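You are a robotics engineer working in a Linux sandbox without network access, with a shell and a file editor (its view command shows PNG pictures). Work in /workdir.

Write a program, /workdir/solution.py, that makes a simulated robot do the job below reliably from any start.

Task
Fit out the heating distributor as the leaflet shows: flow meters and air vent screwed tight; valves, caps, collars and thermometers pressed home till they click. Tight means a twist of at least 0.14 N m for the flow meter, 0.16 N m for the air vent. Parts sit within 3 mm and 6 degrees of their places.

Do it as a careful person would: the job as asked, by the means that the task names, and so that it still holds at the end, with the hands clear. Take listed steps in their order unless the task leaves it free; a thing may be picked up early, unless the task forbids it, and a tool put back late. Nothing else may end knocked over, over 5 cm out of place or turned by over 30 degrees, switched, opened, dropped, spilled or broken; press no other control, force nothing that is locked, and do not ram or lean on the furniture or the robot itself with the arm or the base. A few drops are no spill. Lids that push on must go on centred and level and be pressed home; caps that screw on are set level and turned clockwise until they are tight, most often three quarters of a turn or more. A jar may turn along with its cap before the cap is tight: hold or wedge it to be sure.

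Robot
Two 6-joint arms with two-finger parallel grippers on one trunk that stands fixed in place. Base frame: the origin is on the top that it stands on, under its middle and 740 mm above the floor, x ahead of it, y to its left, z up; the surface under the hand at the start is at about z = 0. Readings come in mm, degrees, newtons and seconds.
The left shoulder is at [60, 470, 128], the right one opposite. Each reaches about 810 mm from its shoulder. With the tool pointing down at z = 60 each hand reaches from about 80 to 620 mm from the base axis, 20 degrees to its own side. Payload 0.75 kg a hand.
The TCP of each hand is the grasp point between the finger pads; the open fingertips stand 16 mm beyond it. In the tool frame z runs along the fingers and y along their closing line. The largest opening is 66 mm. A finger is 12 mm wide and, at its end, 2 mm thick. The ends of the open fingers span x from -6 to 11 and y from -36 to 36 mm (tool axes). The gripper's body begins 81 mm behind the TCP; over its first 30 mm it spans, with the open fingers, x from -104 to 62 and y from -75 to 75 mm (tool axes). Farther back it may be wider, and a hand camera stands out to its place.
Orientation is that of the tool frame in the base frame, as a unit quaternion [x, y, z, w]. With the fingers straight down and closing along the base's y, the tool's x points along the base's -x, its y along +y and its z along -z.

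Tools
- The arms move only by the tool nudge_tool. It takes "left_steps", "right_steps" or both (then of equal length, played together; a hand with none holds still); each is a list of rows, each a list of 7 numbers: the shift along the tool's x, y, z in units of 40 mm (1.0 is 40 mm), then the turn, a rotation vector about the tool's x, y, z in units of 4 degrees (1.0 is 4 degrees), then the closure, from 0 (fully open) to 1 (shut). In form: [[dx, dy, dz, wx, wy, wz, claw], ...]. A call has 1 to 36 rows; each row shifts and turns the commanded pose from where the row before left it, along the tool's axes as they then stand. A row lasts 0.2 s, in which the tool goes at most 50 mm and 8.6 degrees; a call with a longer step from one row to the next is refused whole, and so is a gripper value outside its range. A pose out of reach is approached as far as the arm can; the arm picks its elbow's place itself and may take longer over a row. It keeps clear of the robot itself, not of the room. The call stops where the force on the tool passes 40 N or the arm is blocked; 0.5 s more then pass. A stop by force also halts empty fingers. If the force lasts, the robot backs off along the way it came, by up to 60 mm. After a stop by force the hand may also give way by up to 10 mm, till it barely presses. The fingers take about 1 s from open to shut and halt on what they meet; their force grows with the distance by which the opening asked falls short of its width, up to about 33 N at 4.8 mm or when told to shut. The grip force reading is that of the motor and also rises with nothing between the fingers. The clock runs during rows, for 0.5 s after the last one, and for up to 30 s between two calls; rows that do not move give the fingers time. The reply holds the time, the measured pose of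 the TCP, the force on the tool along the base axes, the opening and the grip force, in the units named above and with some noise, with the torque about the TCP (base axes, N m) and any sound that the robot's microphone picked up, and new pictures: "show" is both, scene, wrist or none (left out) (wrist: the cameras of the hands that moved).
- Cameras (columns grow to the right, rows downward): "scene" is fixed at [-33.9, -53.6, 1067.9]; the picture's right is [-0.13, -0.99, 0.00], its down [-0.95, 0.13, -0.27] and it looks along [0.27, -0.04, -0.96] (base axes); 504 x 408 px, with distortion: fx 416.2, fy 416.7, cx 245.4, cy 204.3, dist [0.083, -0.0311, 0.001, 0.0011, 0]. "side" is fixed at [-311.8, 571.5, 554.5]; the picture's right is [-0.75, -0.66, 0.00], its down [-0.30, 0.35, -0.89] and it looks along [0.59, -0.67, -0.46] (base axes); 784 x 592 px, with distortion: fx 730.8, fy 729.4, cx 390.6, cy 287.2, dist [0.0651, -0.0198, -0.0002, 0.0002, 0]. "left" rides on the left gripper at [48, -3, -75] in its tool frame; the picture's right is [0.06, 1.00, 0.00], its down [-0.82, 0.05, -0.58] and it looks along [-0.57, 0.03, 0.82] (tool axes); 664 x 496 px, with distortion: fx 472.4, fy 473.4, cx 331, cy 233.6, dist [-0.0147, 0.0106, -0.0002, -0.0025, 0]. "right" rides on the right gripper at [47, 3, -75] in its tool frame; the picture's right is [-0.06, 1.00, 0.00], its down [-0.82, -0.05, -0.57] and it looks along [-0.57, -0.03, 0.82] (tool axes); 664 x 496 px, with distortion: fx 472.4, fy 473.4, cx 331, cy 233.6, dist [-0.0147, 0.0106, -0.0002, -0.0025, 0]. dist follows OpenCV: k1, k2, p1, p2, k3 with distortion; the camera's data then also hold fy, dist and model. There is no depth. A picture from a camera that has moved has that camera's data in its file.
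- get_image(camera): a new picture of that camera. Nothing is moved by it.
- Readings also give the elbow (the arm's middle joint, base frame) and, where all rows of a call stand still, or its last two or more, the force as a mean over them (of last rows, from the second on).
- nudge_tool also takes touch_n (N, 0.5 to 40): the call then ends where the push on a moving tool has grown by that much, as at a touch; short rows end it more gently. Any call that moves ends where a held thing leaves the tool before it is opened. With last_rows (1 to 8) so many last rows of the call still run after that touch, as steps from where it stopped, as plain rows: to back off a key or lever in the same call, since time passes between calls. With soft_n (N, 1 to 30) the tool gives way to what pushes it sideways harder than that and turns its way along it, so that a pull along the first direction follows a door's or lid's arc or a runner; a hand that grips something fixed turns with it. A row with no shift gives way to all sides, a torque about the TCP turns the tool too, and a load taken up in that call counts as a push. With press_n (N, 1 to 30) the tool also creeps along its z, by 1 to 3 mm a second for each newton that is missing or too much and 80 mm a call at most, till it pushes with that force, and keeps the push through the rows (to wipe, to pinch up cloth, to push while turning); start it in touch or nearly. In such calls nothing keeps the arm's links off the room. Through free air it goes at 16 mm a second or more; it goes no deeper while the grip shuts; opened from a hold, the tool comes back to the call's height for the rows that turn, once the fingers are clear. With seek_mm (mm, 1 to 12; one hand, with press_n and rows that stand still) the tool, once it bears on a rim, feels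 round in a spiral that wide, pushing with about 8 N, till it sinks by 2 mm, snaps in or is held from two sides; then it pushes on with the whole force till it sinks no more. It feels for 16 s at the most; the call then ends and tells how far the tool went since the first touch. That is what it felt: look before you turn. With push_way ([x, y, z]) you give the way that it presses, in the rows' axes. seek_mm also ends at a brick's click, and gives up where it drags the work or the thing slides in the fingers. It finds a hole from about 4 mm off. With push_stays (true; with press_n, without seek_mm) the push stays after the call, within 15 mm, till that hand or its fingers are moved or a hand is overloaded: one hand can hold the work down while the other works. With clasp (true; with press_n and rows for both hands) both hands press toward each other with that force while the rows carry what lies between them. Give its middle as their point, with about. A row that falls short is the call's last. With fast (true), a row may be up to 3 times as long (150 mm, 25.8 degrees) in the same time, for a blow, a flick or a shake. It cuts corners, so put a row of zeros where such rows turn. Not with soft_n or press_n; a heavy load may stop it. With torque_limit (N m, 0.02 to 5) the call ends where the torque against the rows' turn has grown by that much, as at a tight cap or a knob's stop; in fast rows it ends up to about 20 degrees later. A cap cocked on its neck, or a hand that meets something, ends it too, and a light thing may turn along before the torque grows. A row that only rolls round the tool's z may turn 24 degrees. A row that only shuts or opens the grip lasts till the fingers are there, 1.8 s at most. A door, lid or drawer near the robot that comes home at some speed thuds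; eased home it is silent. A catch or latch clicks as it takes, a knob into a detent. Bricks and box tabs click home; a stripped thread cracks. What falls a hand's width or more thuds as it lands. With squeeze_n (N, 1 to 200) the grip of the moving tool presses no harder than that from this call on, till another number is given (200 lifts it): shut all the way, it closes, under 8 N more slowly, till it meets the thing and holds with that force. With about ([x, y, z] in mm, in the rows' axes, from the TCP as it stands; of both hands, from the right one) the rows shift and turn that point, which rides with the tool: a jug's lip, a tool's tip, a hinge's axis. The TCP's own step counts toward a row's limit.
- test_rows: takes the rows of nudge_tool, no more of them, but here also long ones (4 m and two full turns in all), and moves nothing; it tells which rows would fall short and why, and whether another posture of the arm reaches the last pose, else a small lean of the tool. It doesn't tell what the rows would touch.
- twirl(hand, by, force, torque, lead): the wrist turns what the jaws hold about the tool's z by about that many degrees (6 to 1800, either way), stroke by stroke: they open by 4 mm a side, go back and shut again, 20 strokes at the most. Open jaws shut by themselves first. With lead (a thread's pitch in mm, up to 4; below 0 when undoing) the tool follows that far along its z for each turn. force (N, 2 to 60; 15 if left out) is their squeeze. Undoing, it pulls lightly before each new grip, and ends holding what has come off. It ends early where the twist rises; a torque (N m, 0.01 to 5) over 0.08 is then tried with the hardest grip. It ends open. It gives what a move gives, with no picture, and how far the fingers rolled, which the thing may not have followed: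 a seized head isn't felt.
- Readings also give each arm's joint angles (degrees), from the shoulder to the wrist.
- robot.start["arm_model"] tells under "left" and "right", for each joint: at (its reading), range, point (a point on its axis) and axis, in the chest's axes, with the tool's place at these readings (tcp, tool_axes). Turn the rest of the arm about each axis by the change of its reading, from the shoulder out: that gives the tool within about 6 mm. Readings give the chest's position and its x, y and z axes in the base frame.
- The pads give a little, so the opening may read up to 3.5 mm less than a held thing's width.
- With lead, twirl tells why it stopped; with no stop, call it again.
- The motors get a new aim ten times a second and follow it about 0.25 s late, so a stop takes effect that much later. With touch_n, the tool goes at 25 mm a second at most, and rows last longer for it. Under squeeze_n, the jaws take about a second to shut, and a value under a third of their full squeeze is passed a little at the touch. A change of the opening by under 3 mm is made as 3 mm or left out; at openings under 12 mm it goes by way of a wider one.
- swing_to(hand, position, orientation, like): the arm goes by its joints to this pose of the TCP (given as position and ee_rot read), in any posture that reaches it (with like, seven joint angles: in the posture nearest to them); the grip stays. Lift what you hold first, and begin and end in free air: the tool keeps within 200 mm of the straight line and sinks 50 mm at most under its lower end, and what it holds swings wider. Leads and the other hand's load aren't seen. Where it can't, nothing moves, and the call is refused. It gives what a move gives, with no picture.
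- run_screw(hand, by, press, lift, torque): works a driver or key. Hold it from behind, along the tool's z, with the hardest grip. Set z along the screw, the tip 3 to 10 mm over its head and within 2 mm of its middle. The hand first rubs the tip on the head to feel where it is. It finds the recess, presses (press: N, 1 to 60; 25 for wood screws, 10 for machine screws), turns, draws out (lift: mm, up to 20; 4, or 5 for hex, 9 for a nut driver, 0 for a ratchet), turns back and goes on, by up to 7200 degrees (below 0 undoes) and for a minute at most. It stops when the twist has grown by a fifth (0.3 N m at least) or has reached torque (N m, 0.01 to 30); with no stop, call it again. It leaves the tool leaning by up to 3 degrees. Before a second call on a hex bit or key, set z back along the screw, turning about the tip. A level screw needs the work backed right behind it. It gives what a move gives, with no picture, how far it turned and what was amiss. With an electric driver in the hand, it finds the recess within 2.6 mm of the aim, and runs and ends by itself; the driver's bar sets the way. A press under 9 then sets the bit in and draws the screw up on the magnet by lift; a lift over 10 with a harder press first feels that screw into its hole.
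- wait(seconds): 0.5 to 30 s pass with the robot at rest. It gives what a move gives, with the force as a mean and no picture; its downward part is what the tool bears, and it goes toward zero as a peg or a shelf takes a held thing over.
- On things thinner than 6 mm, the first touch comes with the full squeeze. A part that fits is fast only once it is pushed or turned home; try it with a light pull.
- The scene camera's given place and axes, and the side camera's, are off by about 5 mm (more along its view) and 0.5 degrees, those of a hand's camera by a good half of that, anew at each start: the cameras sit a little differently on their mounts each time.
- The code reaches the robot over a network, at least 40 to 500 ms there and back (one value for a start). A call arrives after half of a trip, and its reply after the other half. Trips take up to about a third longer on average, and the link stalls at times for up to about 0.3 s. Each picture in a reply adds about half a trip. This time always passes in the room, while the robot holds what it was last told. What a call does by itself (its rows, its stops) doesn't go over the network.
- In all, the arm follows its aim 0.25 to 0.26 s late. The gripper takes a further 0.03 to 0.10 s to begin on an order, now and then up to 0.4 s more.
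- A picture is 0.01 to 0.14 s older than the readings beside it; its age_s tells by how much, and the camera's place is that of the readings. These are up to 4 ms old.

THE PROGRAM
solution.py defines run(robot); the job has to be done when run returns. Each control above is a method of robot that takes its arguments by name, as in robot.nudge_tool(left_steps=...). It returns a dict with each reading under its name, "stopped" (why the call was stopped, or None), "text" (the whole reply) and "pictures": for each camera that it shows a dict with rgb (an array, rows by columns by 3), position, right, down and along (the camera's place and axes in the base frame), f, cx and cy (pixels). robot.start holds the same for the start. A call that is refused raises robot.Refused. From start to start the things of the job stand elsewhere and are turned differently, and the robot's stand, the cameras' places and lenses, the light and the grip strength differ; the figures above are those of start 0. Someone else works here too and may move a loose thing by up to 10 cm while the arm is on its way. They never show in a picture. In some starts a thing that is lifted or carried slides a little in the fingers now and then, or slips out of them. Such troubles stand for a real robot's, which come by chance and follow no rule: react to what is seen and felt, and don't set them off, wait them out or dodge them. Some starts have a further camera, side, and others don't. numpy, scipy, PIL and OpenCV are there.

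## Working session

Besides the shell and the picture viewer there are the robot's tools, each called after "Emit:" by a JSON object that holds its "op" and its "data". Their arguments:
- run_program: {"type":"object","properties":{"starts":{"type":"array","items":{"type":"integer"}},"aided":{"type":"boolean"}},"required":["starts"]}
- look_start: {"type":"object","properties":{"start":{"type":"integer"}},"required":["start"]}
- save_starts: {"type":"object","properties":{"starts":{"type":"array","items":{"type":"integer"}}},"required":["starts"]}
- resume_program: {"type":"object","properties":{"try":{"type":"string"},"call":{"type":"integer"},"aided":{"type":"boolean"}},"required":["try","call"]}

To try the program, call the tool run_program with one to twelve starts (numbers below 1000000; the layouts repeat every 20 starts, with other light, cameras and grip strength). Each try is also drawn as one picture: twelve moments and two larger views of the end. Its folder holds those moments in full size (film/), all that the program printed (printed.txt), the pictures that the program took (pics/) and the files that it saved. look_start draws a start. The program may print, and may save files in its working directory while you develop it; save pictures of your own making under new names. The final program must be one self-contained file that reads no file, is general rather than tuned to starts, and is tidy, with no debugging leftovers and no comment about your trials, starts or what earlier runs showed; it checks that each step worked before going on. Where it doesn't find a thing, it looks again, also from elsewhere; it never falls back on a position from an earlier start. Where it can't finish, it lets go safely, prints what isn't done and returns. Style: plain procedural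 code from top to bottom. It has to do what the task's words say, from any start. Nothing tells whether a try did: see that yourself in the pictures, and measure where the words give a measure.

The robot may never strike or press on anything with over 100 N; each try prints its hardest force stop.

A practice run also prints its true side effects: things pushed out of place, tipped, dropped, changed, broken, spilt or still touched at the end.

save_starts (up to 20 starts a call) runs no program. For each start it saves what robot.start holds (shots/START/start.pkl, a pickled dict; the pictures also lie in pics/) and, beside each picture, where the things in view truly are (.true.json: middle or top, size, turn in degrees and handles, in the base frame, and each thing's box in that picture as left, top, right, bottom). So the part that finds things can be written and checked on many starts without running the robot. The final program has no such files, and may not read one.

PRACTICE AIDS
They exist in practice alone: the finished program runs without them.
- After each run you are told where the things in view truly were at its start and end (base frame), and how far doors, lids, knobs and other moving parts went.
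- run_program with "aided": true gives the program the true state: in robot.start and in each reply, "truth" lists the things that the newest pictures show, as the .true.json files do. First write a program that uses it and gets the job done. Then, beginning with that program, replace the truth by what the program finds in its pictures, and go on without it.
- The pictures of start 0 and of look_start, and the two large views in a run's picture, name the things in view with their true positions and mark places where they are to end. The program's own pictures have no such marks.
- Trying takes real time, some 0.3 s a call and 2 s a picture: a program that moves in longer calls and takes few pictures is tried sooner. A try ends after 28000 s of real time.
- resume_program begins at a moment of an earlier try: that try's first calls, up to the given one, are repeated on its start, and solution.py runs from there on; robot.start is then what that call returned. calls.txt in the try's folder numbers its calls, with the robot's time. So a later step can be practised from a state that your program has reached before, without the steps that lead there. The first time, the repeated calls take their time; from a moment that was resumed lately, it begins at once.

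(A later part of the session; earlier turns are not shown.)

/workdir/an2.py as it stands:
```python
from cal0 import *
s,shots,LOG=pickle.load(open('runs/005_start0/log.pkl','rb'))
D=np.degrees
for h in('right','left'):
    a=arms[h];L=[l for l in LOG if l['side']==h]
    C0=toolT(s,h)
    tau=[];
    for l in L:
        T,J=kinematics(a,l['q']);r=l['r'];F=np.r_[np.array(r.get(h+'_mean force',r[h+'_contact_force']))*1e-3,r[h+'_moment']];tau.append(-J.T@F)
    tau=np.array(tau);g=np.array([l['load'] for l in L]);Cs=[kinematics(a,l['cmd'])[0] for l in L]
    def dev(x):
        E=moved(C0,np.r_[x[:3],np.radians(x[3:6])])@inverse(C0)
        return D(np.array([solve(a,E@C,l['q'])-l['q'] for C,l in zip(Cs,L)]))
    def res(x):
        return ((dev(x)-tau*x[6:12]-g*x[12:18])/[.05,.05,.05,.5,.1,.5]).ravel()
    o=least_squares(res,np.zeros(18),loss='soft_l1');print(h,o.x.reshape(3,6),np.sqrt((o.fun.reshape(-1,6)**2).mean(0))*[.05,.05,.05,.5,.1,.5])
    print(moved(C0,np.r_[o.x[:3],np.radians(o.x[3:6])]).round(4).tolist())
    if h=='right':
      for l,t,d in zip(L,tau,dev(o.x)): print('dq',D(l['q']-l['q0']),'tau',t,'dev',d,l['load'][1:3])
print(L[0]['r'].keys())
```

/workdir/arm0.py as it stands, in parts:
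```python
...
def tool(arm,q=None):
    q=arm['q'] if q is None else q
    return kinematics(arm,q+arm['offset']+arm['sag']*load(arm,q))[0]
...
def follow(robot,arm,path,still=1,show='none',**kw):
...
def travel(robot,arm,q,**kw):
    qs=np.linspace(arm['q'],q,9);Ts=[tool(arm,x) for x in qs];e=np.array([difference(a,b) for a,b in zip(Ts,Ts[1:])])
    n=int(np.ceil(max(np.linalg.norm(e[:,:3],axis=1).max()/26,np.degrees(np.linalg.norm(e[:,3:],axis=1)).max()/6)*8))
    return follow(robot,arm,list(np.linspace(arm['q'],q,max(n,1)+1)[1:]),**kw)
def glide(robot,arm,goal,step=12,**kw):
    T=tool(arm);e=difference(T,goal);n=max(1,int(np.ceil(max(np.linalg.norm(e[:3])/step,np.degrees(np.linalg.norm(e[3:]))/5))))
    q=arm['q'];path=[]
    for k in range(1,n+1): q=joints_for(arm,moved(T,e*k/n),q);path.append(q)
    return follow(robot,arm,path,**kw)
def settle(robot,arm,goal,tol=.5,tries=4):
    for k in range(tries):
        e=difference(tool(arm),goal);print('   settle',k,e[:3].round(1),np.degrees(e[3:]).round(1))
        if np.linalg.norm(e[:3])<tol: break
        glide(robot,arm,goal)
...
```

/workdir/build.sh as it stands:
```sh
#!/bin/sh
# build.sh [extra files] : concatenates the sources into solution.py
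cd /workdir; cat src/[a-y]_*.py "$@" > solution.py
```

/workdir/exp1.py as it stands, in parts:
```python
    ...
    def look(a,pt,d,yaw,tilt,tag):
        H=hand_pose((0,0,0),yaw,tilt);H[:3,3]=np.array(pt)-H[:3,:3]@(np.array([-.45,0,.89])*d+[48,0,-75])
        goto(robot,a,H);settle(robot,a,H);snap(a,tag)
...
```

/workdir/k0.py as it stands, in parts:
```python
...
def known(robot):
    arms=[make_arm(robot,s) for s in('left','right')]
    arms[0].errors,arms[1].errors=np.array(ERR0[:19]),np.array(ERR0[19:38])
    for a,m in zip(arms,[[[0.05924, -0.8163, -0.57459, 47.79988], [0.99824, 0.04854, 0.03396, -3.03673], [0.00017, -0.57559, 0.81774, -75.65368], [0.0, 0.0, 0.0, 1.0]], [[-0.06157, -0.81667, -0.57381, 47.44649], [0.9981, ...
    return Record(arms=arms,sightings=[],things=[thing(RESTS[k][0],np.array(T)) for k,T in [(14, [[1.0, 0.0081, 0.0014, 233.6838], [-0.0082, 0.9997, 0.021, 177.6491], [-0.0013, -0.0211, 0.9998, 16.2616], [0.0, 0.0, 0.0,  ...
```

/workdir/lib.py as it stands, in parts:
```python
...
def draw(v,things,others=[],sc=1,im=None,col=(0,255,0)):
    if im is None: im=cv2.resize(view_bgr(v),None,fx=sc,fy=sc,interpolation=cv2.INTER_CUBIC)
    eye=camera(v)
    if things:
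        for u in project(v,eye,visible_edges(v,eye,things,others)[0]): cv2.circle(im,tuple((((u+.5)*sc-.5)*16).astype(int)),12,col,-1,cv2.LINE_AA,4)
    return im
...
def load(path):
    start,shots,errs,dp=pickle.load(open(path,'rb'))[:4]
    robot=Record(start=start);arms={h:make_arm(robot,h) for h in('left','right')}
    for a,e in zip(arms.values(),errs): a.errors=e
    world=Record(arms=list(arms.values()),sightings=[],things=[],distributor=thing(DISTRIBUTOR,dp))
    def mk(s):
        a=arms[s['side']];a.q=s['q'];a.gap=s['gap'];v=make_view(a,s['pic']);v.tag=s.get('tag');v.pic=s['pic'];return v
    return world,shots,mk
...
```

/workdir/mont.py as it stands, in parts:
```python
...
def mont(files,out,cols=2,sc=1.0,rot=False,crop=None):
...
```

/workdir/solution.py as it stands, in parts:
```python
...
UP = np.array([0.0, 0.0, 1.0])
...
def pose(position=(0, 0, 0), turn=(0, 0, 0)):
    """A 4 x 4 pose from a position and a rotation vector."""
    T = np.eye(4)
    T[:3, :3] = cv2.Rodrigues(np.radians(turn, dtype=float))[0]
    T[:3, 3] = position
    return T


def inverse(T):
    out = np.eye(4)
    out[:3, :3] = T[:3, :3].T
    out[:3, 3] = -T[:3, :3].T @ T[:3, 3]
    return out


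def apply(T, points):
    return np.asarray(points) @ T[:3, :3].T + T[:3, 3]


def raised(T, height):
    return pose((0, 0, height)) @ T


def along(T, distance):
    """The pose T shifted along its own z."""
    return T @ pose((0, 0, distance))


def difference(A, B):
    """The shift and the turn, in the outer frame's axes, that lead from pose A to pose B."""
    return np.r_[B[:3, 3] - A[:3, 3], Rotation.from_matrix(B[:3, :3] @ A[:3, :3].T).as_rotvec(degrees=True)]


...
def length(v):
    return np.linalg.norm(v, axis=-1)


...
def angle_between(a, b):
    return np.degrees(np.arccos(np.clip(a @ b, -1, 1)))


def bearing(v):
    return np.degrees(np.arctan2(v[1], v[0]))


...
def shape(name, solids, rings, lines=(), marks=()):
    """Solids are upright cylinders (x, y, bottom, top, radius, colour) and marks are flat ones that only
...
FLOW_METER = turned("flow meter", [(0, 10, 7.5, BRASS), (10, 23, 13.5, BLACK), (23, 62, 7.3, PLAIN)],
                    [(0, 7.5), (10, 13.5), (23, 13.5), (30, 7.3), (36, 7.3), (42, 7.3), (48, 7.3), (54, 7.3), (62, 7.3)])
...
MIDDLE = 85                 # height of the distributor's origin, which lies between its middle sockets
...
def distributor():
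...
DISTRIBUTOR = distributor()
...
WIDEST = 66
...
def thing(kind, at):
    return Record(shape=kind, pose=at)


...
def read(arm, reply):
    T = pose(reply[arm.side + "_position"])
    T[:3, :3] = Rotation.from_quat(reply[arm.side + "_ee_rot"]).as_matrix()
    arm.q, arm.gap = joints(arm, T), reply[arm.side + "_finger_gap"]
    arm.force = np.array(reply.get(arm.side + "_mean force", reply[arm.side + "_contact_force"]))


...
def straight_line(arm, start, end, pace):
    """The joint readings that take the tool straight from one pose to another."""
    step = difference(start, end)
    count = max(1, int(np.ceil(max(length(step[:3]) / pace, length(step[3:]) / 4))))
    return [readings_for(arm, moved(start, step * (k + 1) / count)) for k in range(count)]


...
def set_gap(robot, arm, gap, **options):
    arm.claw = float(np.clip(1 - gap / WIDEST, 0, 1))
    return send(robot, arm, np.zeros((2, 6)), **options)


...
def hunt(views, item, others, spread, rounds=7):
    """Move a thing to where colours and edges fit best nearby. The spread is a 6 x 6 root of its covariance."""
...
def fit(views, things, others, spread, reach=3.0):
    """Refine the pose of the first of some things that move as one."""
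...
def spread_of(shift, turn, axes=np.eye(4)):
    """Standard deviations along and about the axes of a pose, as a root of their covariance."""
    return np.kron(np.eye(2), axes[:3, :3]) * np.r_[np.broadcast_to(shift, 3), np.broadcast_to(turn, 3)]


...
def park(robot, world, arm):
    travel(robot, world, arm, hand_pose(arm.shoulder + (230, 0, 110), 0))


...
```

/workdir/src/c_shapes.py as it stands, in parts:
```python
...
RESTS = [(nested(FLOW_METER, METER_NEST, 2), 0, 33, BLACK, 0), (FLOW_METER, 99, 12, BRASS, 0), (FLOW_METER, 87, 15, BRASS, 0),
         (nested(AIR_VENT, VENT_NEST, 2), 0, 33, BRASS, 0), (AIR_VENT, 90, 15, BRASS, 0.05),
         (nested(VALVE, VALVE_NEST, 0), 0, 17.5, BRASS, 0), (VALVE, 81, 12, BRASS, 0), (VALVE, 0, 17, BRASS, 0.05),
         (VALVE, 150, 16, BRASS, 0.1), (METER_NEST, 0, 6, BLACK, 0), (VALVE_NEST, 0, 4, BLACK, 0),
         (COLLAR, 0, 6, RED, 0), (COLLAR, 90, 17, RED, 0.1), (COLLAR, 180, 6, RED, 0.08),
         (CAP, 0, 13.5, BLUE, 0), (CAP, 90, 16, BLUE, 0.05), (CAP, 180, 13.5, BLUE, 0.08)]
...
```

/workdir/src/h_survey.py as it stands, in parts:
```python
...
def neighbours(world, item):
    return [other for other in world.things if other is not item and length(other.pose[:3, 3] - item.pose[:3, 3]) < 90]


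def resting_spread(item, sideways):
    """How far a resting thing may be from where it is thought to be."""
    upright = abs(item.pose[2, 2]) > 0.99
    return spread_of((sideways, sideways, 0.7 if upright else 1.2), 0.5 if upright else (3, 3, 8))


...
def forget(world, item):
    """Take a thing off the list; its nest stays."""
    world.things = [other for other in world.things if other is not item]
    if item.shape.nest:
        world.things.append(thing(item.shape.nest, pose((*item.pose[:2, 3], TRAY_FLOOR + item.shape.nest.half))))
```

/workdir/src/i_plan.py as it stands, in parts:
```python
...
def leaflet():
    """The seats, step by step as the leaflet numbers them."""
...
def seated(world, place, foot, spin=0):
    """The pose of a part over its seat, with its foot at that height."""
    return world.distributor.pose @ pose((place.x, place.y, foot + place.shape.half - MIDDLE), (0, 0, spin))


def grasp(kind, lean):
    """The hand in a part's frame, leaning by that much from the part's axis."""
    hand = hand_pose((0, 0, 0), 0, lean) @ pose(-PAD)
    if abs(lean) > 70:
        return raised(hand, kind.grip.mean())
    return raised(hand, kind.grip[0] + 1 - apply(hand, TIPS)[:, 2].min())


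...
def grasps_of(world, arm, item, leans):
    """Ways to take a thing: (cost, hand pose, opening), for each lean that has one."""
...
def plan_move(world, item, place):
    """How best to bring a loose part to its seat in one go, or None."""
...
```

```bash
cd /workdir && cat x1.py k0.py lib.py t7.py mont.py; git status --short | head; git log --oneline | head
```

```text
import pickle, time
def run(robot):
    arms=[make_arm(robot,s) for s in('left','right')]
    world=Record(arms=arms,sightings=[],things=[],distributor=thing(DISTRIBUTOR,pose((305,0,MIDDLE))))
    shots=[];np.set_printoptions(suppress=True,precision=2,linewidth=200)
    global make_view
    mv=make_view
    def make_view(arm,pic):
        shots.append(dict(side=arm.side,q=arm.q,gap=arm.gap,pic=pic,tag=tag));return mv(arm,pic)
    tag='cal'
    try:
        for a in arms: park(robot,world,a)
        for a in arms:
            sg=1 if a.side=='right' else -1
            for k,(y,d,turn,tilt,mg) in enumerate([(0,270,-20,10,50),(-40,200,-70,-10,30),(-30,190,40,10,25),(40,190,0,25,20),(-50,170,150,-50,20),(-50,170,-110,-45,20),(-60,170,-60,35,20),(-30,170,80,-40,20)]):
                v=view_from(robot,world,a,apply(world.distributor.pose,(0,y*sg,0)),d,turn*sg,tilt,mg)
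                f=sight_fingers(v)
                g=search_distributor(v) if k==0 else sight_distributor(v,world.distributor.pose,spread_of(6/k,2/k))
                print(a.side,k,np.degrees(a.q).round(),a.force.round(),round(f.quality,2),round(g.quality,2),g.count,difference(world.distributor.pose,g.pose))
                if f.quality>.62: keep_sighting(world,v,f,True)
                if g.quality>.55:
                    keep_sighting(world,v,g)
                    if len(world.sightings)<3: world.distributor.pose=g.pose
                    calibrate(world)
            print(a.errors,difference(pose(),world.distributor.pose))
            park(robot,world,a)
        T={}
        for c in('scene','side'):
            for t in robot.get_image(camera=c)['truth']: T[(t['name'],tuple(t['centre']))]=t
        K={'flow meter':FLOW_METER,'air vent':AIR_VENT,'locking collar':COLLAR,'valve insert':VALVE,'valve cap':CAP,'red thermometer':RED_THERMOMETER,'blue thermometer':BLUE_THERMOMETER}
        for t in T.values():
            if t['name'] in K: world.things.append(thing(K[t['name']],leaning(t['centre'],t['yaw'],t['tilt'])))
        for a in arms:
            sg=1 if a.side=='right' else -1;tag='over'
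            for y in(255,375): view_from(robot,world,a,np.array([325,world.distributor.pose[1,3]-sg*y,10]),330,0,-25)
            done=set()
            for it in world.things:
                key=(it.shape.name,it.pose[2,2]>.9)
                if it.pose[1,3]*sg>0 or key in done: continue
                done.add(key);tag=(it.shape.name,it.pose)
                for turn,tilt in[(0,25),(90,0),(-90,-10),(0,-30)]:
                    try: view_from(robot,world,a,it.pose[:3,3],125,turn,tilt,12)
                    except Setback as e: print(e)
            park(robot,world,a)
    except Exception:
        import traceback;traceback.print_exc()
    pickle.dump((robot.start,shots,[a.errors for a in arms],world.distributor.pose),open('log.pkl','wb'))

ERR0=[0.405, -0.445, 0.22, -0.555, 1.223, -2.538, 0.008, 0.08, 0.192, 0.042, -0.013, 1.045, 1.249, 0.591, 0.688, -4.061, 0.105, 0.481, 0.002, -1.424, -0.303, 0.14, 4.018, 1.571, 1.386, 0.009, 0.011, 0.032, 0.156, 0.027, -1.026, 1.344, 0.11, -0.027, -3.652, 0.02, -0.171, -0.002, 284.807, -48.809, 84.721, 0.082]
def known(robot):
    arms=[make_arm(robot,s) for s in('left','right')]
    arms[0].errors,arms[1].errors=np.array(ERR0[:19]),np.array(ERR0[19:38])
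    for a,m in zip(arms,[[[0.05924, -0.8163, -0.57459, 47.79988], [0.99824, 0.04854, 0.03396, -3.03673], [0.00017, -0.57559, 0.81774, -75.65368], [0.0, 0.0, 0.0, 1.0]], [[-0.06157, -0.81667, -0.57381, 47.44649], [0.9981, -0.05066, -0.03501, 3.08749], [-0.00048, -0.57488, 0.81824, -75.45859], [0.0, 0.0, 0.0, 1.0]]]): a.drawn_mount=np.array(m)
    return Record(arms=arms,sightings=[],things=[thing(RESTS[k][0],np.array(T)) for k,T in [(14, [[1.0, 0.0081, 0.0014, 233.6838], [-0.0082, 0.9997, 0.021, 177.6491], [-0.0013, -0.0211, 0.9998, 16.2616], [0.0, 0.0, 0.0, 1.0]]), (14, [[1.0, -0.0003, -0.0053, 290.3238], [0.0003, 0.9999, -0.0102, 279.1118], [0.0053, 0.0101, 0.9999, 16.5942], [0.0, 0.0, 0.0, 1.0]]), (21, [[0.9993, 0.0171, -0.0326, 402.3101], [-0.0177, 0.9997, -0.0173, 264.939], [0.0323, 0.0179, 0.9993, 21.7124], [0.0, 0.0, 0.0, 1.0]]), (5, [[1.0, 0.0027, 0.0002, 331.4759], [-0.0027, 0.9999, 0.013, 342.9215], [-0.0002, -0.013, 0.9999, 20.9466], [0.0, 0.0, 0.0, 1.0]]), (6, [[-0.0365, 0.9336, -0.3564, 318.6596], [-0.1037, -0.3583, -0.9278, 229.8101], [-0.9939, 0.0031, 0.1099, 13.6598], [0.0, 0.0, 0.0, 1.0]]), (10, [[0.9999, -0.0106, 0.0012, 331.1394], [0.0106, 0.9996, 0.0244, 186.622], [-0.0014, -0.0244, 0.9997, 7.6897], [0.0, 0.0, 0.0, 1.0]]), (9, [[0.9996, 0.0178, -0.0237, 329.0428], [-0.018, 0.9998, -0.0069, 263.9943], [0.0236, 0.0073, 0.9997, 8.5435], [0.0, 0.0, 0.0, 1.0]]), (14, [[0.9993, 0.0019, 0.0376, 260.1661], [-0.0017, 1.0, -0.0046, 343.6541], [-0.0376, 0.0045, 0.9993, 17.6369], [0.0, 0.0, 0.0, 1.0]]), (6, [[-0.1884, 0.3388, -0.9218, 232.6076], [-0.072, -0.9408, -0.3311, 290.4334], [-0.9795, 0.004, 0.2016, 14.2821], [0.0, 0.0, 0.0, 1.0]]), (11, [[0.9998, 0.0038, 0.0183, 253.8603], [-0.004, 1.0, 0.0079, -363.6444], [-0.0183, -0.008, 0.9998, 9.0805], [0.0, 0.0, 0.0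, 1.0]]), (17, [[0.9997, 0.0222, -0.0113, 394.3413], [-0.0224, 0.9997, -0.0095, -285.2331], [0.0111, 0.0097, 0.9999, 22.9091], [0.0, 0.0, 0.0, 1.0]]), (3, [[0.9999, 0.0076, -0.0088, 394.9186], [-0.0076, 1.0, 0.0024, -442.2543], [0.0089, -0.0023, 1.0, 34.7752], [0.0, 0.0, 0.0, 1.0]]), (1, [[-0.1249, -0.1955, 0.9727, 304.5596], [-0.0652, 0.9799, 0.1886, -338.984], [-0.99, -0.0399, -0.1352, 14.0036], [0.0, 0.0, 0.0, 1.0]]), (1, [[0.0752, -0.7416, 0.6666, 323.0264], [0.046, 0.6704, 0.7406, -244.4728], [-0.9961, -0.0251, 0.0845, 17.639], [0.0, 0.0, 0.0, 1.0]]), (9, [[0.9999, -0.0123, -0.0065, 324.1075], [0.0124, 0.9999, 0.0117, -363.1057], [0.0064, -0.0118, 0.9999, 11.648], [0.0, 0.0, 0.0, 1.0]]), (9, [[0.9999, -0.0002, -0.0114, 324.1991], [0.0002, 1.0, -0.0003, -285.7895], [0.0114, 0.0003, 0.9999, 9.5197], [0.0, 0.0, 0.0, 1.0]]), (10, [[0.9998, 0.007, -0.0169, 324.5975], [-0.0071, 0.9999, -0.0076, -363.946], [0.0169, 0.0078, 0.9998, 5.2043], [0.0, 0.0, 0.0, 1.0]]), (11, [[1.0, 0.004, 0.0053, 240.193], [-0.004, 1.0, -0.0047, -259.4457], [-0.0053, 0.0047, 1.0, 7.6392], [0.0, 0.0, 0.0, 1.0]]), (11, [[1.0, -0.0034, 0.0004, 253.5622], [0.0034, 1.0, 0.0027, -441.7025], [-0.0004, -0.0027, 1.0, 9.7039], [0.0, 0.0, 0.0, 1.0]]), (0, [[0.9998, 0.0083, -0.0173, 323.3323], [-0.0083, 1.0, 0.0013, -441.5022], [0.0173, -0.0012, 0.9998, 35.9723], [0.0, 0.0, 0.0, 1.0]])]],distributor=thing(DISTRIBUTOR,pose(ERR0[38:41],(0,0,ERR0[41]))))
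# dev: loads the production sources into this namespace
import glob,pickle,json,time,sys
for _f in sorted(glob.glob('/workdir/src/[a-y]_*.py')): exec(compile(open(_f).read(),_f,'exec'))
from mont import mont
np.set_printoptions(suppress=True,linewidth=220,precision=2,formatter={'float':lambda x:f'{x:6.2f}'})
def bgr(pic):
    K=np.array([[pic["f"],0,pic["cx"]],[0,pic.get("fy",pic["f"]),pic["cy"]],[0,0,1]])
    return cv2.undistort(np.ascontiguousarray(pic['rgb'][:,:,::-1]),K,np.array(pic['dist'],float))
def view_bgr(v): return bgr(v.pic)
def draw(v,things,others=[],sc=1,im=None,col=(0,255,0)):
    if im is None: im=cv2.resize(view_bgr(v),None,fx=sc,fy=sc,interpolation=cv2.INTER_CUBIC)
    eye=camera(v)
    if things:
        for u in project(v,eye,visible_edges(v,eye,things,others)[0]): cv2.circle(im,tuple((((u+.5)*sc-.5)*16).astype(int)),12,col,-1,cv2.LINE_AA,4)
    return im
def colour_bgr(v):
    return np.clip(100+np.moveaxis(v.colours,0,2)@(np.array([[100]*3,[0,220,255],[0,0,255],[255,0,0],[0,0,0],[255,255,255]])-100),0,255).astype(np.uint8)
def truth(i):
    T={}
    for f in glob.glob(f'/workdir/shots/{i%20}/pics/*.true.json'):
        for t in json.load(open(f))['things']: T[(t['name'],tuple(t['centre']))]=t
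    return list(T.values())
def load(path):
    start,shots,errs,dp=pickle.load(open(path,'rb'))[:4]
    robot=Record(start=start);arms={h:make_arm(robot,h) for h in('left','right')}
    for a,e in zip(arms.values(),errs): a.errors=e
    world=Record(arms=list(arms.values()),sightings=[],things=[],distributor=thing(DISTRIBUTOR,dp))
    def mk(s):
        a=arms[s['side']];a.q=s['q'];a.gap=s['gap'];v=make_view(a,s['pic']);v.tag=s.get('tag');v.pic=s['pic'];return v
    return world,shots,mk
KINDS={k.name:k for k in(FLOW_METER,AIR_VENT,COLLAR,VALVE,CAP,RED_THERMOMETER,BLUE_THERMOMETER)}
def crop(v,im,pt,sc,w=130,h=130):
    u=(project(v,camera(v),pt)*sc).astype(int);im=cv2.copyMakeBorder(im,*[int(300*sc)]*4,0);u+=int(300*sc)
    return im[u[1]-int(h*sc):u[1]+int(h*sc),u[0]-int(w*sc):u[0]+int(w*sc)]
def axis(T): return np.r_[T[:3,3],bearing(T[:3,2]),angle_between(T[:3,2],UP)]
from lib import *
exec(open('k0.py').read())
start=pickle.load(open('shots/0/start.pkl','rb'));world=known(Record(start=start))
for step in leaflet():
    for pl in step:
        t=time.time();opts=[(plan_move(world,it,pl),it) for it in world.things if it.shape.bare is pl.shape and not it.seat]
        for p,it in opts:
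            print(pl.shape.name,pl.y,axis(it.pose),p and (round(p.cost,1),p.arm.side,p.lean,p.spin,round(p.gap),np.degrees(joints(p.arm,p.hand)).round(),np.degrees(joints(p.arm,seated(world,pl,pl.mouth,p.spin)@grasp(pl.shape,p.lean))).round()))
        print(round(time.time()-t,1))
        p,it=min(opts,key=lambda o:o[0].cost if o[0] else 1e9);forget(world,it);n=thing(pl.shape,seated(world,pl,pl.home));n.seat=pl;world.things.append(n)
import cv2, sys, numpy as np, os
# mont.py out cols scale [rot] files...
def mont(files,out,cols=2,sc=1.0,rot=False,crop=None):
    ims=[]
    for f in files:
        im=cv2.imread(f) if isinstance(f,str) else f
        if crop: im=im[crop[1]:crop[3],crop[0]:crop[2]]
        if rot: im=im[::-1,::-1]
        im=cv2.resize(im,None,fx=sc,fy=sc,interpolation=cv2.INTER_CUBIC if sc>=1 else cv2.INTER_AREA)
        if isinstance(f,str): cv2.putText(im,os.path.basename(f)[:-4],(5,16),0,0.5,(0,255,255),1)
        ims.append(im)
    H=max(i.shape[0] for i in ims);W=max(i.shape[1] for i in ims)
    rows=(len(ims)+cols-1)//cols
    o=np.zeros((rows*H,cols*W,3),np.uint8)
    for k,im in enumerate(ims): o[k//cols*H:k//cols*H+im.shape[0],k%cols*W:k%cols*W+im.shape[1]]=im
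    cv2.imwrite(out,o)
if __name__=='__main__':
    a=sys.argv[1:]
    rot=a[3]=='rot'
    mont(a[3+rot:],a[0],int(a[1]),float(a[2]),rot)bash: git: command not found
bash: git: command not found
```

View /workdir/start0/pics/000_side.png

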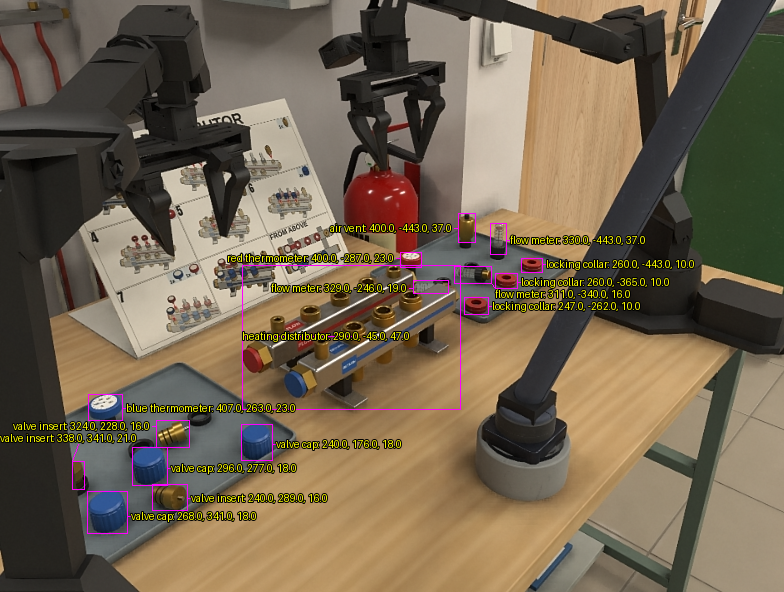

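```bash
cd /workdir && ls v | head -100; ls runs; ls runs/008_start0 | head; cat shots/0/pics/000_side.true.json | python3 -c "
import json,sys
d=json.load(sys.stdin)
print(d.keys())
for t in d['things']: print(t)
" | cut -c1-400
```

```text
a.png
b.png
scene_a.png
scene_b.png
t1.png
t12.png
002_start0
003_start0
004_start0
005_start0
006_start0
007_start0
008_start0
calls.txt
film
film.png
log.pkl
pics
printed.txt
solution.py
dict_keys(['time_s', 'things'])
{'name': 'heating distributor', 'centre': [290.0, -45.0, 47.0], 'size': [308.0, 155.0, 94.0], 'yaw': -90.0, 'tilt': 0, 'foot_top_z': [0.0, 94.0], 'box': [242, 265, 460, 409]}
{'name': 'valve insert', 'centre': [338.0, 341.0, 21.0], 'size': [24.0, 24.0, 34.0], 'yaw': -90.0, 'tilt': 0, 'foot_top_z': [4.0, 38.0], 'box': [72, 461, 84, 489]}
{'name': 'valve cap', 'centre': [268.0, 341.0, 18.0], 'size': [32.0, 32.0, 27.0], 'yaw': -90.0, 'tilt': 0, 'foot_top_z': [4.0, 31.0], 'box': [87, 491, 127, 533]}
{'name': 'flow meter', 'centre': [329.0, -246.0, 19.0], 'size': [27.0, 27.0, 62.0], 'yaw': -121.0, 'tilt': 87, 'foot_top_z': [3.0, 34.0], 'box': [413, 280, 448, 293]}
{'name': 'locking collar', 'centre': [247.0, -262.0, 10.0], 'size': [33.0, 33.0, 12.0], 'yaw': 167.0, 'tilt': 0, 'foot_top_z': [4.0, 16.0], 'box': [464, 297, 488, 314]}
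{'name': 'valve insert', 'centre': [324.0, 228.0, 16.0], 'size': [24.0, 24.0, 34.0], 'yaw': 68.0, 'tilt': 81, 'foot_top_z': [1.0, 30.0], 'box': [156, 420, 189, 447]}
{'name': 'valve cap', 'centre': [296.0, 277.0, 18.0], 'size': [32.0, 32.0, 27.0], 'yaw': 148.0, 'tilt': 0, 'foot_top_z': [4.0, 31.0], 'box': [132, 447, 167, 485]}
{'name': 'flow meter', 'centre': [311.0, -340.0, 16.0], 'size': [27.0, 27.0, 62.0], 'yaw': -42.0, 'tilt': 99, 'foot_top_z': [-5.0, 36.0], 'box': [454, 266, 491, 283]}
{'name': 'locking collar', 'centre': [260.0, -365.0, 10.0], 'size': [33.0, 33.0, 12.0], 'yaw': -90.0, 'tilt': 0, 'foot_top_z': [4.0, 16.0], 'box': [495, 273, 517, 288]}
{'name': 'valve insert', 'centre': [240.0, 289.0, 16.0], 'size': [24.0, 24.0, 34.0], 'yaw': 19.0, 'tilt': 81, 'foot_top_z': [1.0, 30.0], 'box': [152, 484, 187, 510]}
{'name': 'valve cap', 'centre': [240.0, 176.0, 18.0], 'size': [32.0, 32.0, 27.0], 'yaw': 161.0, 'tilt': 0, 'foot_top_z': [4.0, 31.0], 'box': [241, 424, 272, 460]}
{'name': 'flow meter', 'centre': [330.0, -443.0, 37.0], 'size': [27.0, 27.0, 62.0], 'yaw': -90.0, 'tilt': 0, 'foot_top_z': [6.0, 68.0], 'box': [490, 223, 506, 254]}
{'name': 'locking collar', 'centre': [260.0, -443.0, 10.0], 'size': [33.0, 33.0, 12.0], 'yaw': -90.0, 'tilt': 0, 'foot_top_z': [4.0, 16.0], 'box': [521, 258, 542, 272]}
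{'name': 'air vent', 'centre': [400.0, -443.0, 37.0], 'size': [30.0, 30.0, 61.0], 'yaw': -90.0, 'tilt': 0, 'foot_top_z': [6.0, 67.0], 'box': [458, 213, 475, 242]}
{'name': 'red thermometer', 'centre': [400.0, -287.0, 23.0], 'size': [36.0, 36.0, 33.0], 'yaw': -90.0, 'tilt': 0, 'foot_top_z': [6.0, 39.0], 'box': [400, 252, 421, 267]}
{'name': 'blue thermometer', 'centre': [407.0, 263.0, 23.0], 'size': [36.0, 36.0, 33.0], 'yaw': -90.0, 'tilt': 0, 'foot_top_z': [6.0, 39.0], 'box': [88, 394, 122, 420]}
```

```bash
cd /workdir && mkdir -p old && mv an1.py an2.py arm0.py ba*.p* cal0.* dev.py exp1.py fing.py sheet.py t2.pkl old/ 2>/dev/null; cat > h0.py <<'EOF'


# ---- dev harness
import pickle, time, os, traceback, copy
np.set_printoptions(suppress=True, linewidth=220, precision=2, formatter={'float': lambda x: f'{x:.2f}'})
SHOTS, CALLS, MARKS, STATE = [], [], {}, Record(tag='', world=None, truth=[], base=0)


class Logged:
    def __init__(self, robot):
        self.robot, self.start, self.Refused = robot, robot.start, robot.Refused

    def __getattr__(self, name):
        method = getattr(self.robot, name)

        def call(**args):
            t = time.time()
            reply = method(**args)
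            rows = len(args.get('left_steps') or args.get('right_steps') or [])
            CALLS.append(dict(name=name, args=args, wall=time.time() - t, rows=rows, tag=STATE.tag, at=t,
                              reply={k: v for k, v in reply.items() if k != 'pictures'}))
            if reply.get('truth'):
                STATE.truth = reply['truth']
            return reply
        return call


_make_view = make_view


def make_view(arm, pic):
    SHOTS.append(dict(side=arm.side, q=arm.q, gap=arm.gap, pic=pic, tag=STATE.tag, call=STATE.base + len(CALLS), errors=arm.errors.copy(),
                      held=copy.deepcopy(arm.held), things=[(t.shape.name, t.shape.nest is not None, t.pose.copy()) for t in STATE.world.things] if STATE.world else []))
    return _make_view(arm, pic)


def mark(name):
    STATE.tag = name
    MARKS[name] = (STATE.base + len(CALLS), pickle.dumps(STATE.world))
    print('##', name, 'call', STATE.base + len(CALLS))


def relink(world):
    kinds = [r[0] for r in RESTS] + [r[0].bare for r in RESTS]
    def same(s):
        return next(k for k in kinds if k.name == s.name and k.solids.shape == s.solids.shape and np.allclose(k.half, s.half, atol=.6))
    for t in world.things + [a.held for a in world.arms if a.held]:
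        t.shape = same(t.shape)
    for step in getattr(world, 'steps', []):
        for place in step:
            place.shape = same(place.shape)
    world.distributor.shape = DISTRIBUTOR
    return world


def restore(path, name):
    STATE.base, blob = pickle.load(open(path, 'rb'))[name]
    STATE.world = relink(pickle.loads(blob))
    return STATE.world


def dump(robot):
    w = STATE.world
    pickle.dump((robot.start, SHOTS, [a.errors for a in w.arms], w.distributor.pose), open('log.pkl', 'wb'))
    pickle.dump(CALLS, open('calls.pkl', 'wb'))
    pickle.dump(MARKS, open('marks.pkl', 'wb'))


def ax(T):
    return np.r_[T[:3, 3], bearing(T[:3, 2]), angle_between(T[:3, 2], UP)]


def true_near(T):
    near = [t for t in STATE.truth if 'centre' in t and t['name'] != 'heating distributor']
    t = min(near, key=lambda t: length(np.array(t['centre']) - T[:3, 3])) if near else None
    return t and (t['name'], t['centre'], t['yaw'], t['tilt'])


def run(robot):
    robot = Logged(robot)
    try:
        experiment(robot)
    except Exception:
        traceback.print_exc()
    dump(robot)
EOF
cat > x2.py <<'EOF'


def refine(view, world, item):
    others = neighbours(world, item)
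    spread = resting_spread(item, 1.5)
    hunt([view], item, others, spread, 5)
    found = fit([view], [item], others, spread)
    item.pose = found.pose
    return found


def in_hand(view, arm, spread=(1.5, 0.5, 1.5), turn=(1.5, 3, 1.5)):
    hand = tool(arm, view.q)
    item = thing(arm.held.shape, hand @ arm.held.pose)
    s = spread_of(spread, turn, hand)
    hunt([view], item, [], s, 5)
    found = fit([view], [item], [], s)
    arm.held.pose = inverse(hand) @ found.pose
    print(' in hand', ax(arm.held.pose), round(found.quality, 2), found.count, 'world', ax(found.pose), true_near(found.pose))


def pick(robot, world, plan, item):
    arm = plan.arm
    set_gap(robot, arm, WIDEST)
    travel(robot, world, arm, along(plan.hand, -50))
    before = item.pose.copy()
    found = refine(look(robot, arm), world, item)
    print(' refined', ax(before), ax(item.pose), round(found.quality, 2), true_near(item.pose))
    _, hand, gap = grasps_of(world, arm, item, [plan.lean])[plan.lean]
    arm.claw = 1 - gap / WIDEST
    settle(robot, arm, along(hand, -25), hand)
    print(' settled', difference(along(hand, -25), tool(arm)), arm.force, arm.gap)
    glide(robot, arm, hand, 6)
    print(' at grasp', difference(hand, tool(arm)), arm.force, arm.gap)
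    r = set_gap(robot, arm, 0)
    print(' shut', difference(hand, tool(arm)), arm.force, arm.gap, r[arm.side + '_grasp_force'])
    forget(world, item)
    arm.held = thing(item.shape.bare, inverse(grasp(item.shape.bare, plan.lean)))
    glide(robot, arm, raised(tool(arm), 40), 6)
    print(' lifted', arm.gap, ax(arm.held.pose))
    in_hand(look(robot, arm), arm)


def hover(robot, world, arm, place, spin):
    def hand(foot):
        upright = arm.held.pose
        return seated(world, place, foot, spin) @ inverse(upright)
    travel(robot, world, arm, hand(place.mouth + 14))
    v = look(robot, arm)
    in_hand(v, arm, (.7, .4, .7), (1, 1.5, 1))
    held = thing(arm.held.shape, tool(arm) @ arm.held.pose)
    g = fit([v], [world.distributor], [held] + [t for t in world.things if t.seat], spread_of(1, .3))
    print(' distributor', difference(world.distributor.pose, g.pose), round(g.quality, 2), g.count)
    settle(robot, arm, hand(place.mouth + 4), hand(place.mouth))
    print(' settled', difference(hand(place.mouth + 4), tool(arm)), arm.force, np.degrees(arm.q))
    return hand


def foot_of(world, arm, place):
    p = apply(inverse(world.distributor.pose) @ tool(arm) @ arm.held.pose, (0, 0, -place.shape.half))
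    return p - (place.x, place.y, -MIDDLE)


def experiment(robot):
    world = STATE.world = known(robot)
    world.steps = leaflet()
    print(os.getcwd(), os.path.exists('/workdir/k0.py'), os.cpu_count())
    for a in world.arms:
        park(robot, world, a)
    place = world.steps[0][2]
    item = [t for t in world.things if t.shape.bare is FLOW_METER and t.shape.nest][0]
    plan = plan_move(world, item, place)
    print(plan.lean, plan.spin, plan.cost)
    arm = plan.arm
    mark('pick')
    pick(robot, world, plan, item)
    mark('hover')
    hand = hover(robot, world, arm, place, plan.spin)
    mark('insert')
    last = hand(place.mouth + 4)
    for foot in range(84, 69, -2):
        r = follow(robot, arm, straight_line(arm, last, hand(foot), 1), free=False)
        last = hand(foot)
        print(foot, foot_of(world, arm, place), arm.force, r['stopped'], r.get('sound'), r['right_moment'])
    print(r['text'])
    in_hand(look(robot, arm), arm, (.7, .4, .7), (1, 1.5, 1))
    mark('twirl')
    r = robot.twirl(hand='right', by=180, lead=1.5, torque=0.2)
    read(arm, r)
    print(r['text'], foot_of(world, arm, place))
    in_hand(look(robot, arm), arm, (.7, .4, .7), (1, 1.5, 1))
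    mark('twirl2')
    r = robot.twirl(hand='right', by=720, lead=1.5, torque=0.2)
    read(arm, r)
    print(r['text'], foot_of(world, arm, place))
    in_hand(look(robot, arm), arm, (.7, .4, .7), (1, 1.5, 1))
    mark('end')
EOF
./build.sh k0.py h0.py x2.py && python3 -c "import ast;ast.parse(open('solution.py').read())"
```

```text
(no output)
```

Emit:
{"op": "run_program", "data": {"starts": [0], "aided": true}}

```text
start 0: the program ran to its end; ended at 207 s after 32 calls; force stops 0; side effects: mf body is still touched; picture: runs/009_start0/film.png
truly, at the start (base frame, mm): heating distributor middle [290.0, -45.0, 47.0], turned -90.0 degrees; valve insert middle [338.0, 341.0, 21.0], turned -90.0 degrees; valve cap middle [268.0, 341.0, 18.0], turned -90.0 degrees; flow meter middle [329.0, -246.0, 19.0], turned -121.0 degrees; locking collar middle [247.0, -262.0, 10.0], turned 167.0 degrees; valve insert middle [324.0, 228.0, 16.0], turned 68.0 degrees; valve cap middle [296.0, 277.0, 18.0], turned 148.0 degrees; flow meter middle [311.0, -340.0, 16.0], turned -42.0 degrees; locking collar middle [260.0, -365.0, 10.0], turned -90.0 degrees; valve insert middle [240.0, 289.0, 16.0], turned 19.0 degrees; valve cap middle [240.0, 176.0, 18.0], turned 161.0 degrees; flow meter middle [330.0, -443.0, 37.0], turned -90.0 degrees; locking collar middle [260.0, -443.0, 10.0], turned -90.0 degrees; air vent middle [400.0, -443.0, 37.0], turned -90.0 degrees; red thermometer middle [400.0, -287.0, 23.0], turned -90.0 degrees; blue thermometer middle [407.0, 263.0, 23.0], turned -90.0 degrees
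truly, at the end (base frame, mm): heating distributor middle [289.0, -45.0, 47.0], turned -90.0 degrees; valve insert middle [338.0, 341.0, 21.0], turned -90.0 degrees; valve cap middle [268.0, 341.0, 18.0], turned -90.0 degrees; flow meter middle [329.0, -246.0, 19.0], turned -112.0 degrees; locking collar middle [247.0, -262.0, 10.0], turned 167.0 degrees; valve insert middle [324.0, 228.0, 16.0], turned 68.0 degrees; valve cap middle [296.0, 277.0, 18.0], turned 148.0 degrees; flow meter middle [311.0, -340.0, 16.0], turned -42.0 degrees; locking collar middle [260.0, -365.0, 10.0], turned -90.0 degrees; valve insert middle [240.0, 289.0, 16.0], turned 19.0 degrees; valve cap middle [240.0, 176.0, 18.0], turned 161.0 degrees; flow meter middle [329.0, -108.0, 109.0], turned -43.0 degrees; locking collar middle [260.0, -443.0, 10.0], turned -90.0 degrees; air vent middle [400.0, -443.0, 37.0], turned -90.0 degrees; red thermometer middle [400.0, -287.0, 23.0], turned -90.0 degrees; blue thermometer middle [407.0, 263.0, 23.0], turned -90.0 degrees
ht_moment: [-0.52, 0.5, -0.08]
right_finger_gap: 25.5
right_grasp_force: 32.9
right_joint angles: [55.8, 21.6, 0.0, 84.6, -4.7, 71.7, 4.8]
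right_elbow: [153.1, -332.9, 384.9]
right joints allow a turn about the tool's z of: [170.0, -180.0]
chest position: [0.0, 0.1, 128.0]
chest axes: [[1.0, 0.0, 0.0002], [0.0, 1.0, -0.0001], [-0.0002, 0.0001, 1.0]]
 in hand [3.31 -0.23 -5.51 -153.18 178.27] 0.47 192 world [324.71 -104.84 109.28 33.43 0.88] ('flow meter', [329.0, -107.0, 111.0], -49.0, 0)
## twirl call 28
time_s: 103.7
left_position: [297.3, 470.7, 235.3]
left_ee_rot: [0.025, 1.0, 0.007, 0.008]
left_contact_force: [-0.4, -0.6, 1.0]
left_moment: [0.01, 0.02, 0.0]
left_finger_gap: 65.9
left_grasp_force: 0.2
left_joint angles: [0.5, -23.6, 0.0, 112.1, -0.8, 90.7, -2.4]
left_elbow: [-6.0, 470.9, 426.8]
right_position: [329.4, -100.9, 108.6]
right_ee_rot: [0.735, 0.677, 0.021, 0.032]
right_contact_force: [4.7, 5.7, 0.9]
right_moment: [0.15, 0.06, 0.07]
right_finger_gap: 25.6
right_grasp_force: 12.7
right_joint angles: [55.6, 20.8, 0.0, 84.6, -4.3, 73.1, 151.4]
right_elbow: [152.0, -336.0, 387.0]
chest position: [0.0, 0.1, 128.0]
chest axes: [[1.0, 0.0, 0.0], [0.0, 1.0, 0.0], [0.0, 0.0, 1.0]]
fingers rolled: 174.0
strokes: 5
stopped: the arm has no room for the strokes [-0.16 2.52 84.93]
 in hand [1.93 0.12 -2.78 -2.87 179.54] 0.43 187 world [324.25 -104.31 112.91 99.94 0.70] ('flow meter', [329.0, -107.0, 110.0], 136.0, 0)
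## twirl2 call 30
time_s: 204.4
left_position: [297.4, 470.7, 235.2]
left_ee_rot: [0.025, 1.0, 0.007, 0.008]
left_contact_force: [0.2, 0.2, -0.6]
left_mean force: [0.11, -0.04, 0.25]
left_moment: [0.04, 0.0, -0.02]
left_finger_gap: 65.9
left_grasp_force: 0.1
left_joint angles: [0.5, -23.6, 0.0, 112.1, -0.8, 90.7, -2.4]
left_elbow: [-6.0, 470.9, 426.8]
right_position: [331.9, -100.1, 70.3]
right_ee_rot: [0.843, 0.538, 0.019, 0.022]
right_contact_force: [-1.5, -0.6, 1.7]
right_mean force: [-1.37, -0.61, 1.81]
right_moment: [0.22, -0.09, 0.02]
right_finger_gap: 65.5
right_grasp_force: 0.0
right_joint angles: [55.0, 23.7, 0.0, 87.5, -3.4, 67.6, 171.1]
right_elbow: [161.1, -326.0, 379.2]
chest position: [0.0, 0.1, 128.0]
chest axes: [[1.0, 0.0, 0.0], [0.0, 1.0, 0.0], [0.0, 0.0, 1.0]]
fingers rolled: 219.0
strokes: 5
stopped: the twist at the wrist rose to the torque asked for [2.44 0.63 44.20]
 in hand [3.70 -0.53 -1.70 -84.76 174.64] 0.14 216 world [323.95 -100.12 73.82 140.33 4.49] ('flow meter', [329.0, -108.0, 109.0], -43.0, 0)
## end call 32
```

```bash
cd /workdir; grep -v "^left_\|^chest" runs/009_start0/printed.txt | head -60; cat runs/009_start0/calls.txt | cut -c1-200
```

```text
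/workdir/runs/009_start0 True 2
0 50 4.352598871286071e-06
## pick call 2
 refined [323.33 -441.50 35.97 175.70 1.15] [324.51 -441.86 34.46 66.20 0.63] 0.45 ('flow meter', [330.0, -443.0, 37.0], -90.0, 0)
 settled [0.03 -0.17 -0.12 -0.14 0.28 -0.06] [1.00 -0.10 6.60] 41.0
 at grasp [-0.54 0.07 0.62 0.09 0.15 0.10] [1.70 0.50 6.70] 41.0
 shut [-0.47 0.06 -0.90 -0.05 0.04 0.08] [4.17 0.06 7.46] 25.5 32.8
 lifted 25.5 [4.00 0.00 -3.00 180.00 180.00]
 in hand [3.67 -0.21 -5.60 -115.69 179.54] 0.46 190 world [324.44 -442.11 75.16 28.46 0.64] ('flow meter', [330.0, -444.0, 76.0], -90.0, 0)
## hover call 13
 in hand [3.62 -0.14 -5.53 -111.27 179.43] 0.46 194 world [322.69 -103.30 128.09 61.24 0.30] ('flow meter', [327.0, -105.0, 129.0], -46.0, 0)
 distributor [-0.42 -0.40 0.15 0.07 0.07 0.02] 0.63 83
 settled [0.83 -0.80 1.15 -0.02 0.02 -0.26] [2.50 2.10 6.20] [55.60 32.67 71.52 -4.58 74.14 4.79]
## insert call 19
84 [-0.39 0.42 83.70] [2.90 3.50 5.20] None None [-0.23, 0.23, -0.05]
82 [0.08 -0.45 80.48] [-1.80 -1.10 3.60] None None [-0.27, 0.09, -0.07]
80 [-0.30 -0.27 78.68] [2.20 -0.40 8.60] None None [0.02, 0.64, 0.0]
78 [-0.32 -0.24 78.65] [0.70 2.70 8.70] None None [-0.35, 0.14, -0.03]
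76 [-0.36 -0.31 78.66] [0.20 1.10 12.40] None None [-0.22, 0.43, -0.08]
74 [-0.32 -0.25 78.55] [4.10 8.00 18.90] None None [-0.65, 0.36, -0.08]
72 [-0.32 -0.14 78.59] [3.30 6.10 18.90] None None [-0.4, 0.68, -0.04]
70 [-0.28 -0.08 78.57] [-0.30 0.30 20.40] None None [-0.52, 0.5, -0.08]
time_s: 64.6
right_position: [332.2, -96.7, 102.4]
right_ee_rot: [-0.44, 0.897, -0.024, 0.036]
right_contact_force: [-0.3, 0.3, 20.4]
right_moment: [-0.52, 0.5, -0.08]
right_finger_gap: 25.5
right_grasp_force: 32.9
right_joint angles: [55.8, 21.6, 0.0, 84.6, -4.7, 71.7, 4.8]
right_elbow: [153.1, -332.9, 384.9]
right joints allow a turn about the tool's z of: [170.0, -180.0]
 in hand [3.31 -0.23 -5.51 -153.18 178.27] 0.47 192 world [324.71 -104.84 109.28 33.43 0.88] ('flow meter', [329.0, -107.0, 111.0], -49.0, 0)
## twirl call 28
time_s: 103.7
right_position: [329.4, -100.9, 108.6]
right_ee_rot: [0.735, 0.677, 0.021, 0.032]
right_contact_force: [4.7, 5.7, 0.9]
right_moment: [0.15, 0.06, 0.07]
right_finger_gap: 25.6
right_grasp_force: 12.7
right_joint angles: [55.6, 20.8, 0.0, 84.6, -4.3, 73.1, 151.4]
right_elbow: [152.0, -336.0, 387.0]
fingers rolled: 174.0
strokes: 5
stopped: the arm has no room for the strokes [-0.16 2.52 84.93]
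 in hand [1.93 0.12 -2.78 -2.87 179.54] 0.43 187 world [324.25 -104.31 112.91 99.94 0.70] ('flow meter', [329.0, -107.0, 110.0], 136.0, 0)
## twirl2 call 30
time_s: 204.4
right_position: [331.9, -100.1, 70.3]
right_ee_rot: [0.843, 0.538, 0.019, 0.022]
right_contact_force: [-1.5, -0.6, 1.7]
right_mean force: [-1.37, -0.61, 1.81]
right_moment: [0.22, -0.09, 0.02]
right_finger_gap: 65.5
right_grasp_force: 0.0
right_joint angles: [55.0, 23.7, 0.0, 87.5, -3.4, 67.6, 171.1]
right_elbow: [161.1, -326.0, 379.2]
fingers rolled: 219.0
strokes: 5
1 5.0 s nudge_tool
2 11.1 s nudge_tool
3 12.5 s nudge_tool
4 15.9 s nudge_tool
5 17.1 s nudge_tool
6 20.4 s nudge_tool
7 22.9 s nudge_tool
8 25.3 s nudge_tool
9 27.9 s nudge_tool
10 29.8 s nudge_tool
11 31.3 s nudge_tool
12 33.6 s nudge_tool
13 35.0 s nudge_tool
14 42.0 s nudge_tool
15 43.3 s nudge_tool
16 46.1 s nudge_tool
17 48.7 s nudge_tool
18 51.1 s nudge_tool
19 53.7 s nudge_tool
20 55.4 s nudge_tool
21 56.7 s nudge_tool
22 58.0 s nudge_tool
23 59.4 s nudge_tool
24 60.7 s nudge_tool
25 62.0 s nudge_tool
26 63.3 s nudge_tool
27 64.6 s nudge_tool
28 65.9 s nudge_tool
29 103.7 s twirl
30 105.0 s nudge_tool
31 204.4 s twirl
32 206.2 s nudge_tool
```

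View /workdir/runs/009_start0/film.png

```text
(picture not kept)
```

```bash
cd /workdir && cat > t8.py <<'EOF'
from lib import *
run=sys.argv[1]
C=pickle.load(open(run+'/calls.pkl','rb'))
last=0
for k,c in enumerate(C):
    print(k+1,c['name'],c['rows'],c['args'].get('show'),'sim',round(c['reply']['time_s']-last,1),'wall',round(c['wall'],1));last=c['reply']['time_s']
print(C[-1]['at']-C[0]['at'],C[-1]['reply'].keys())
world,shots,mk=load(run+'/log.pkl')
ims=[]
for s in shots[1:5]:
    v=mk(s);h=tool(v.arm,v.q);it=thing(FLOW_METER,h@s['held'].pose);sp=spread_of(1.5,2,h)
    hunt([v],it,[],sp);f=fit([v],[it],[],sp);it.pose=f.pose
    ims.append(draw(v,[it,world.distributor],sc=1.5))
mont(ims,'v/a.png',2,1)
EOF
python3 t8.py runs/009_start0
```

```text
1 nudge_tool 21 None sim 5.0 wall 3.6
2 nudge_tool 25 None sim 6.1 wall 4.5
3 nudge_tool 2 None sim 1.4 wall 1.1
4 nudge_tool 12 None sim 3.4 wall 2.7
5 nudge_tool 2 wrist sim 1.2 wall 1.6
6 nudge_tool 10 None sim 3.3 wall 2.6
7 nudge_tool 8 None sim 2.5 wall 1.9
8 nudge_tool 8 None sim 2.4 wall 1.9
9 nudge_tool 8 None sim 2.6 wall 2.0
10 nudge_tool 5 None sim 1.9 wall 1.7
11 nudge_tool 2 None sim 1.5 wall 2.3
12 nudge_tool 7 None sim 2.3 wall 4.1
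13 nudge_tool 2 wrist sim 1.4 wall 2.4
14 nudge_tool 28 None sim 7.0 wall 9.0
15 nudge_tool 2 wrist sim 1.3 wall 2.4
16 nudge_tool 8 None sim 2.8 wall 3.2
17 nudge_tool 8 None sim 2.6 wall 3.2
18 nudge_tool 8 None sim 2.4 wall 3.3
19 nudge_tool 8 None sim 2.6 wall 3.2
20 nudge_tool 4 None sim 1.7 wall 2.4
21 nudge_tool 2 None sim 1.3 wall 1.7
22 nudge_tool 2 None sim 1.3 wall 2.0
23 nudge_tool 2 None sim 1.4 wall 2.2
24 nudge_tool 2 None sim 1.3 wall 2.2
25 nudge_tool 2 None sim 1.3 wall 1.9
26 nudge_tool 2 None sim 1.3 wall 2.4
27 nudge_tool 2 None sim 1.3 wall 1.8
28 nudge_tool 2 wrist sim 1.3 wall 3.1
29 twirl 0 None sim 37.8 wall 40.4
30 nudge_tool 2 wrist sim 1.3 wall 2.8
31 twirl 0 None sim 99.4 wall 90.4
32 nudge_tool 2 wrist sim 1.8 wall 2.9
210.9772665500641 dict_keys(['stopped', 'text', 'time_s', 'left_position', 'left_ee_rot', 'left_contact_force', 'left_mean force', 'left_moment', 'left_finger_gap', 'left_grasp_force', 'left_joint angles', 'left_elbow', 'right_position', 'right_ee_rot', 'right_contact_force', 'right_mean force', 'right_moment', 'right_finger_gap', 'right_grasp_force', 'right_joint angles', 'right_elbow', "right joints allow a turn about the tool's z of", 'chest position', 'chest axes', 'truth'])
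```

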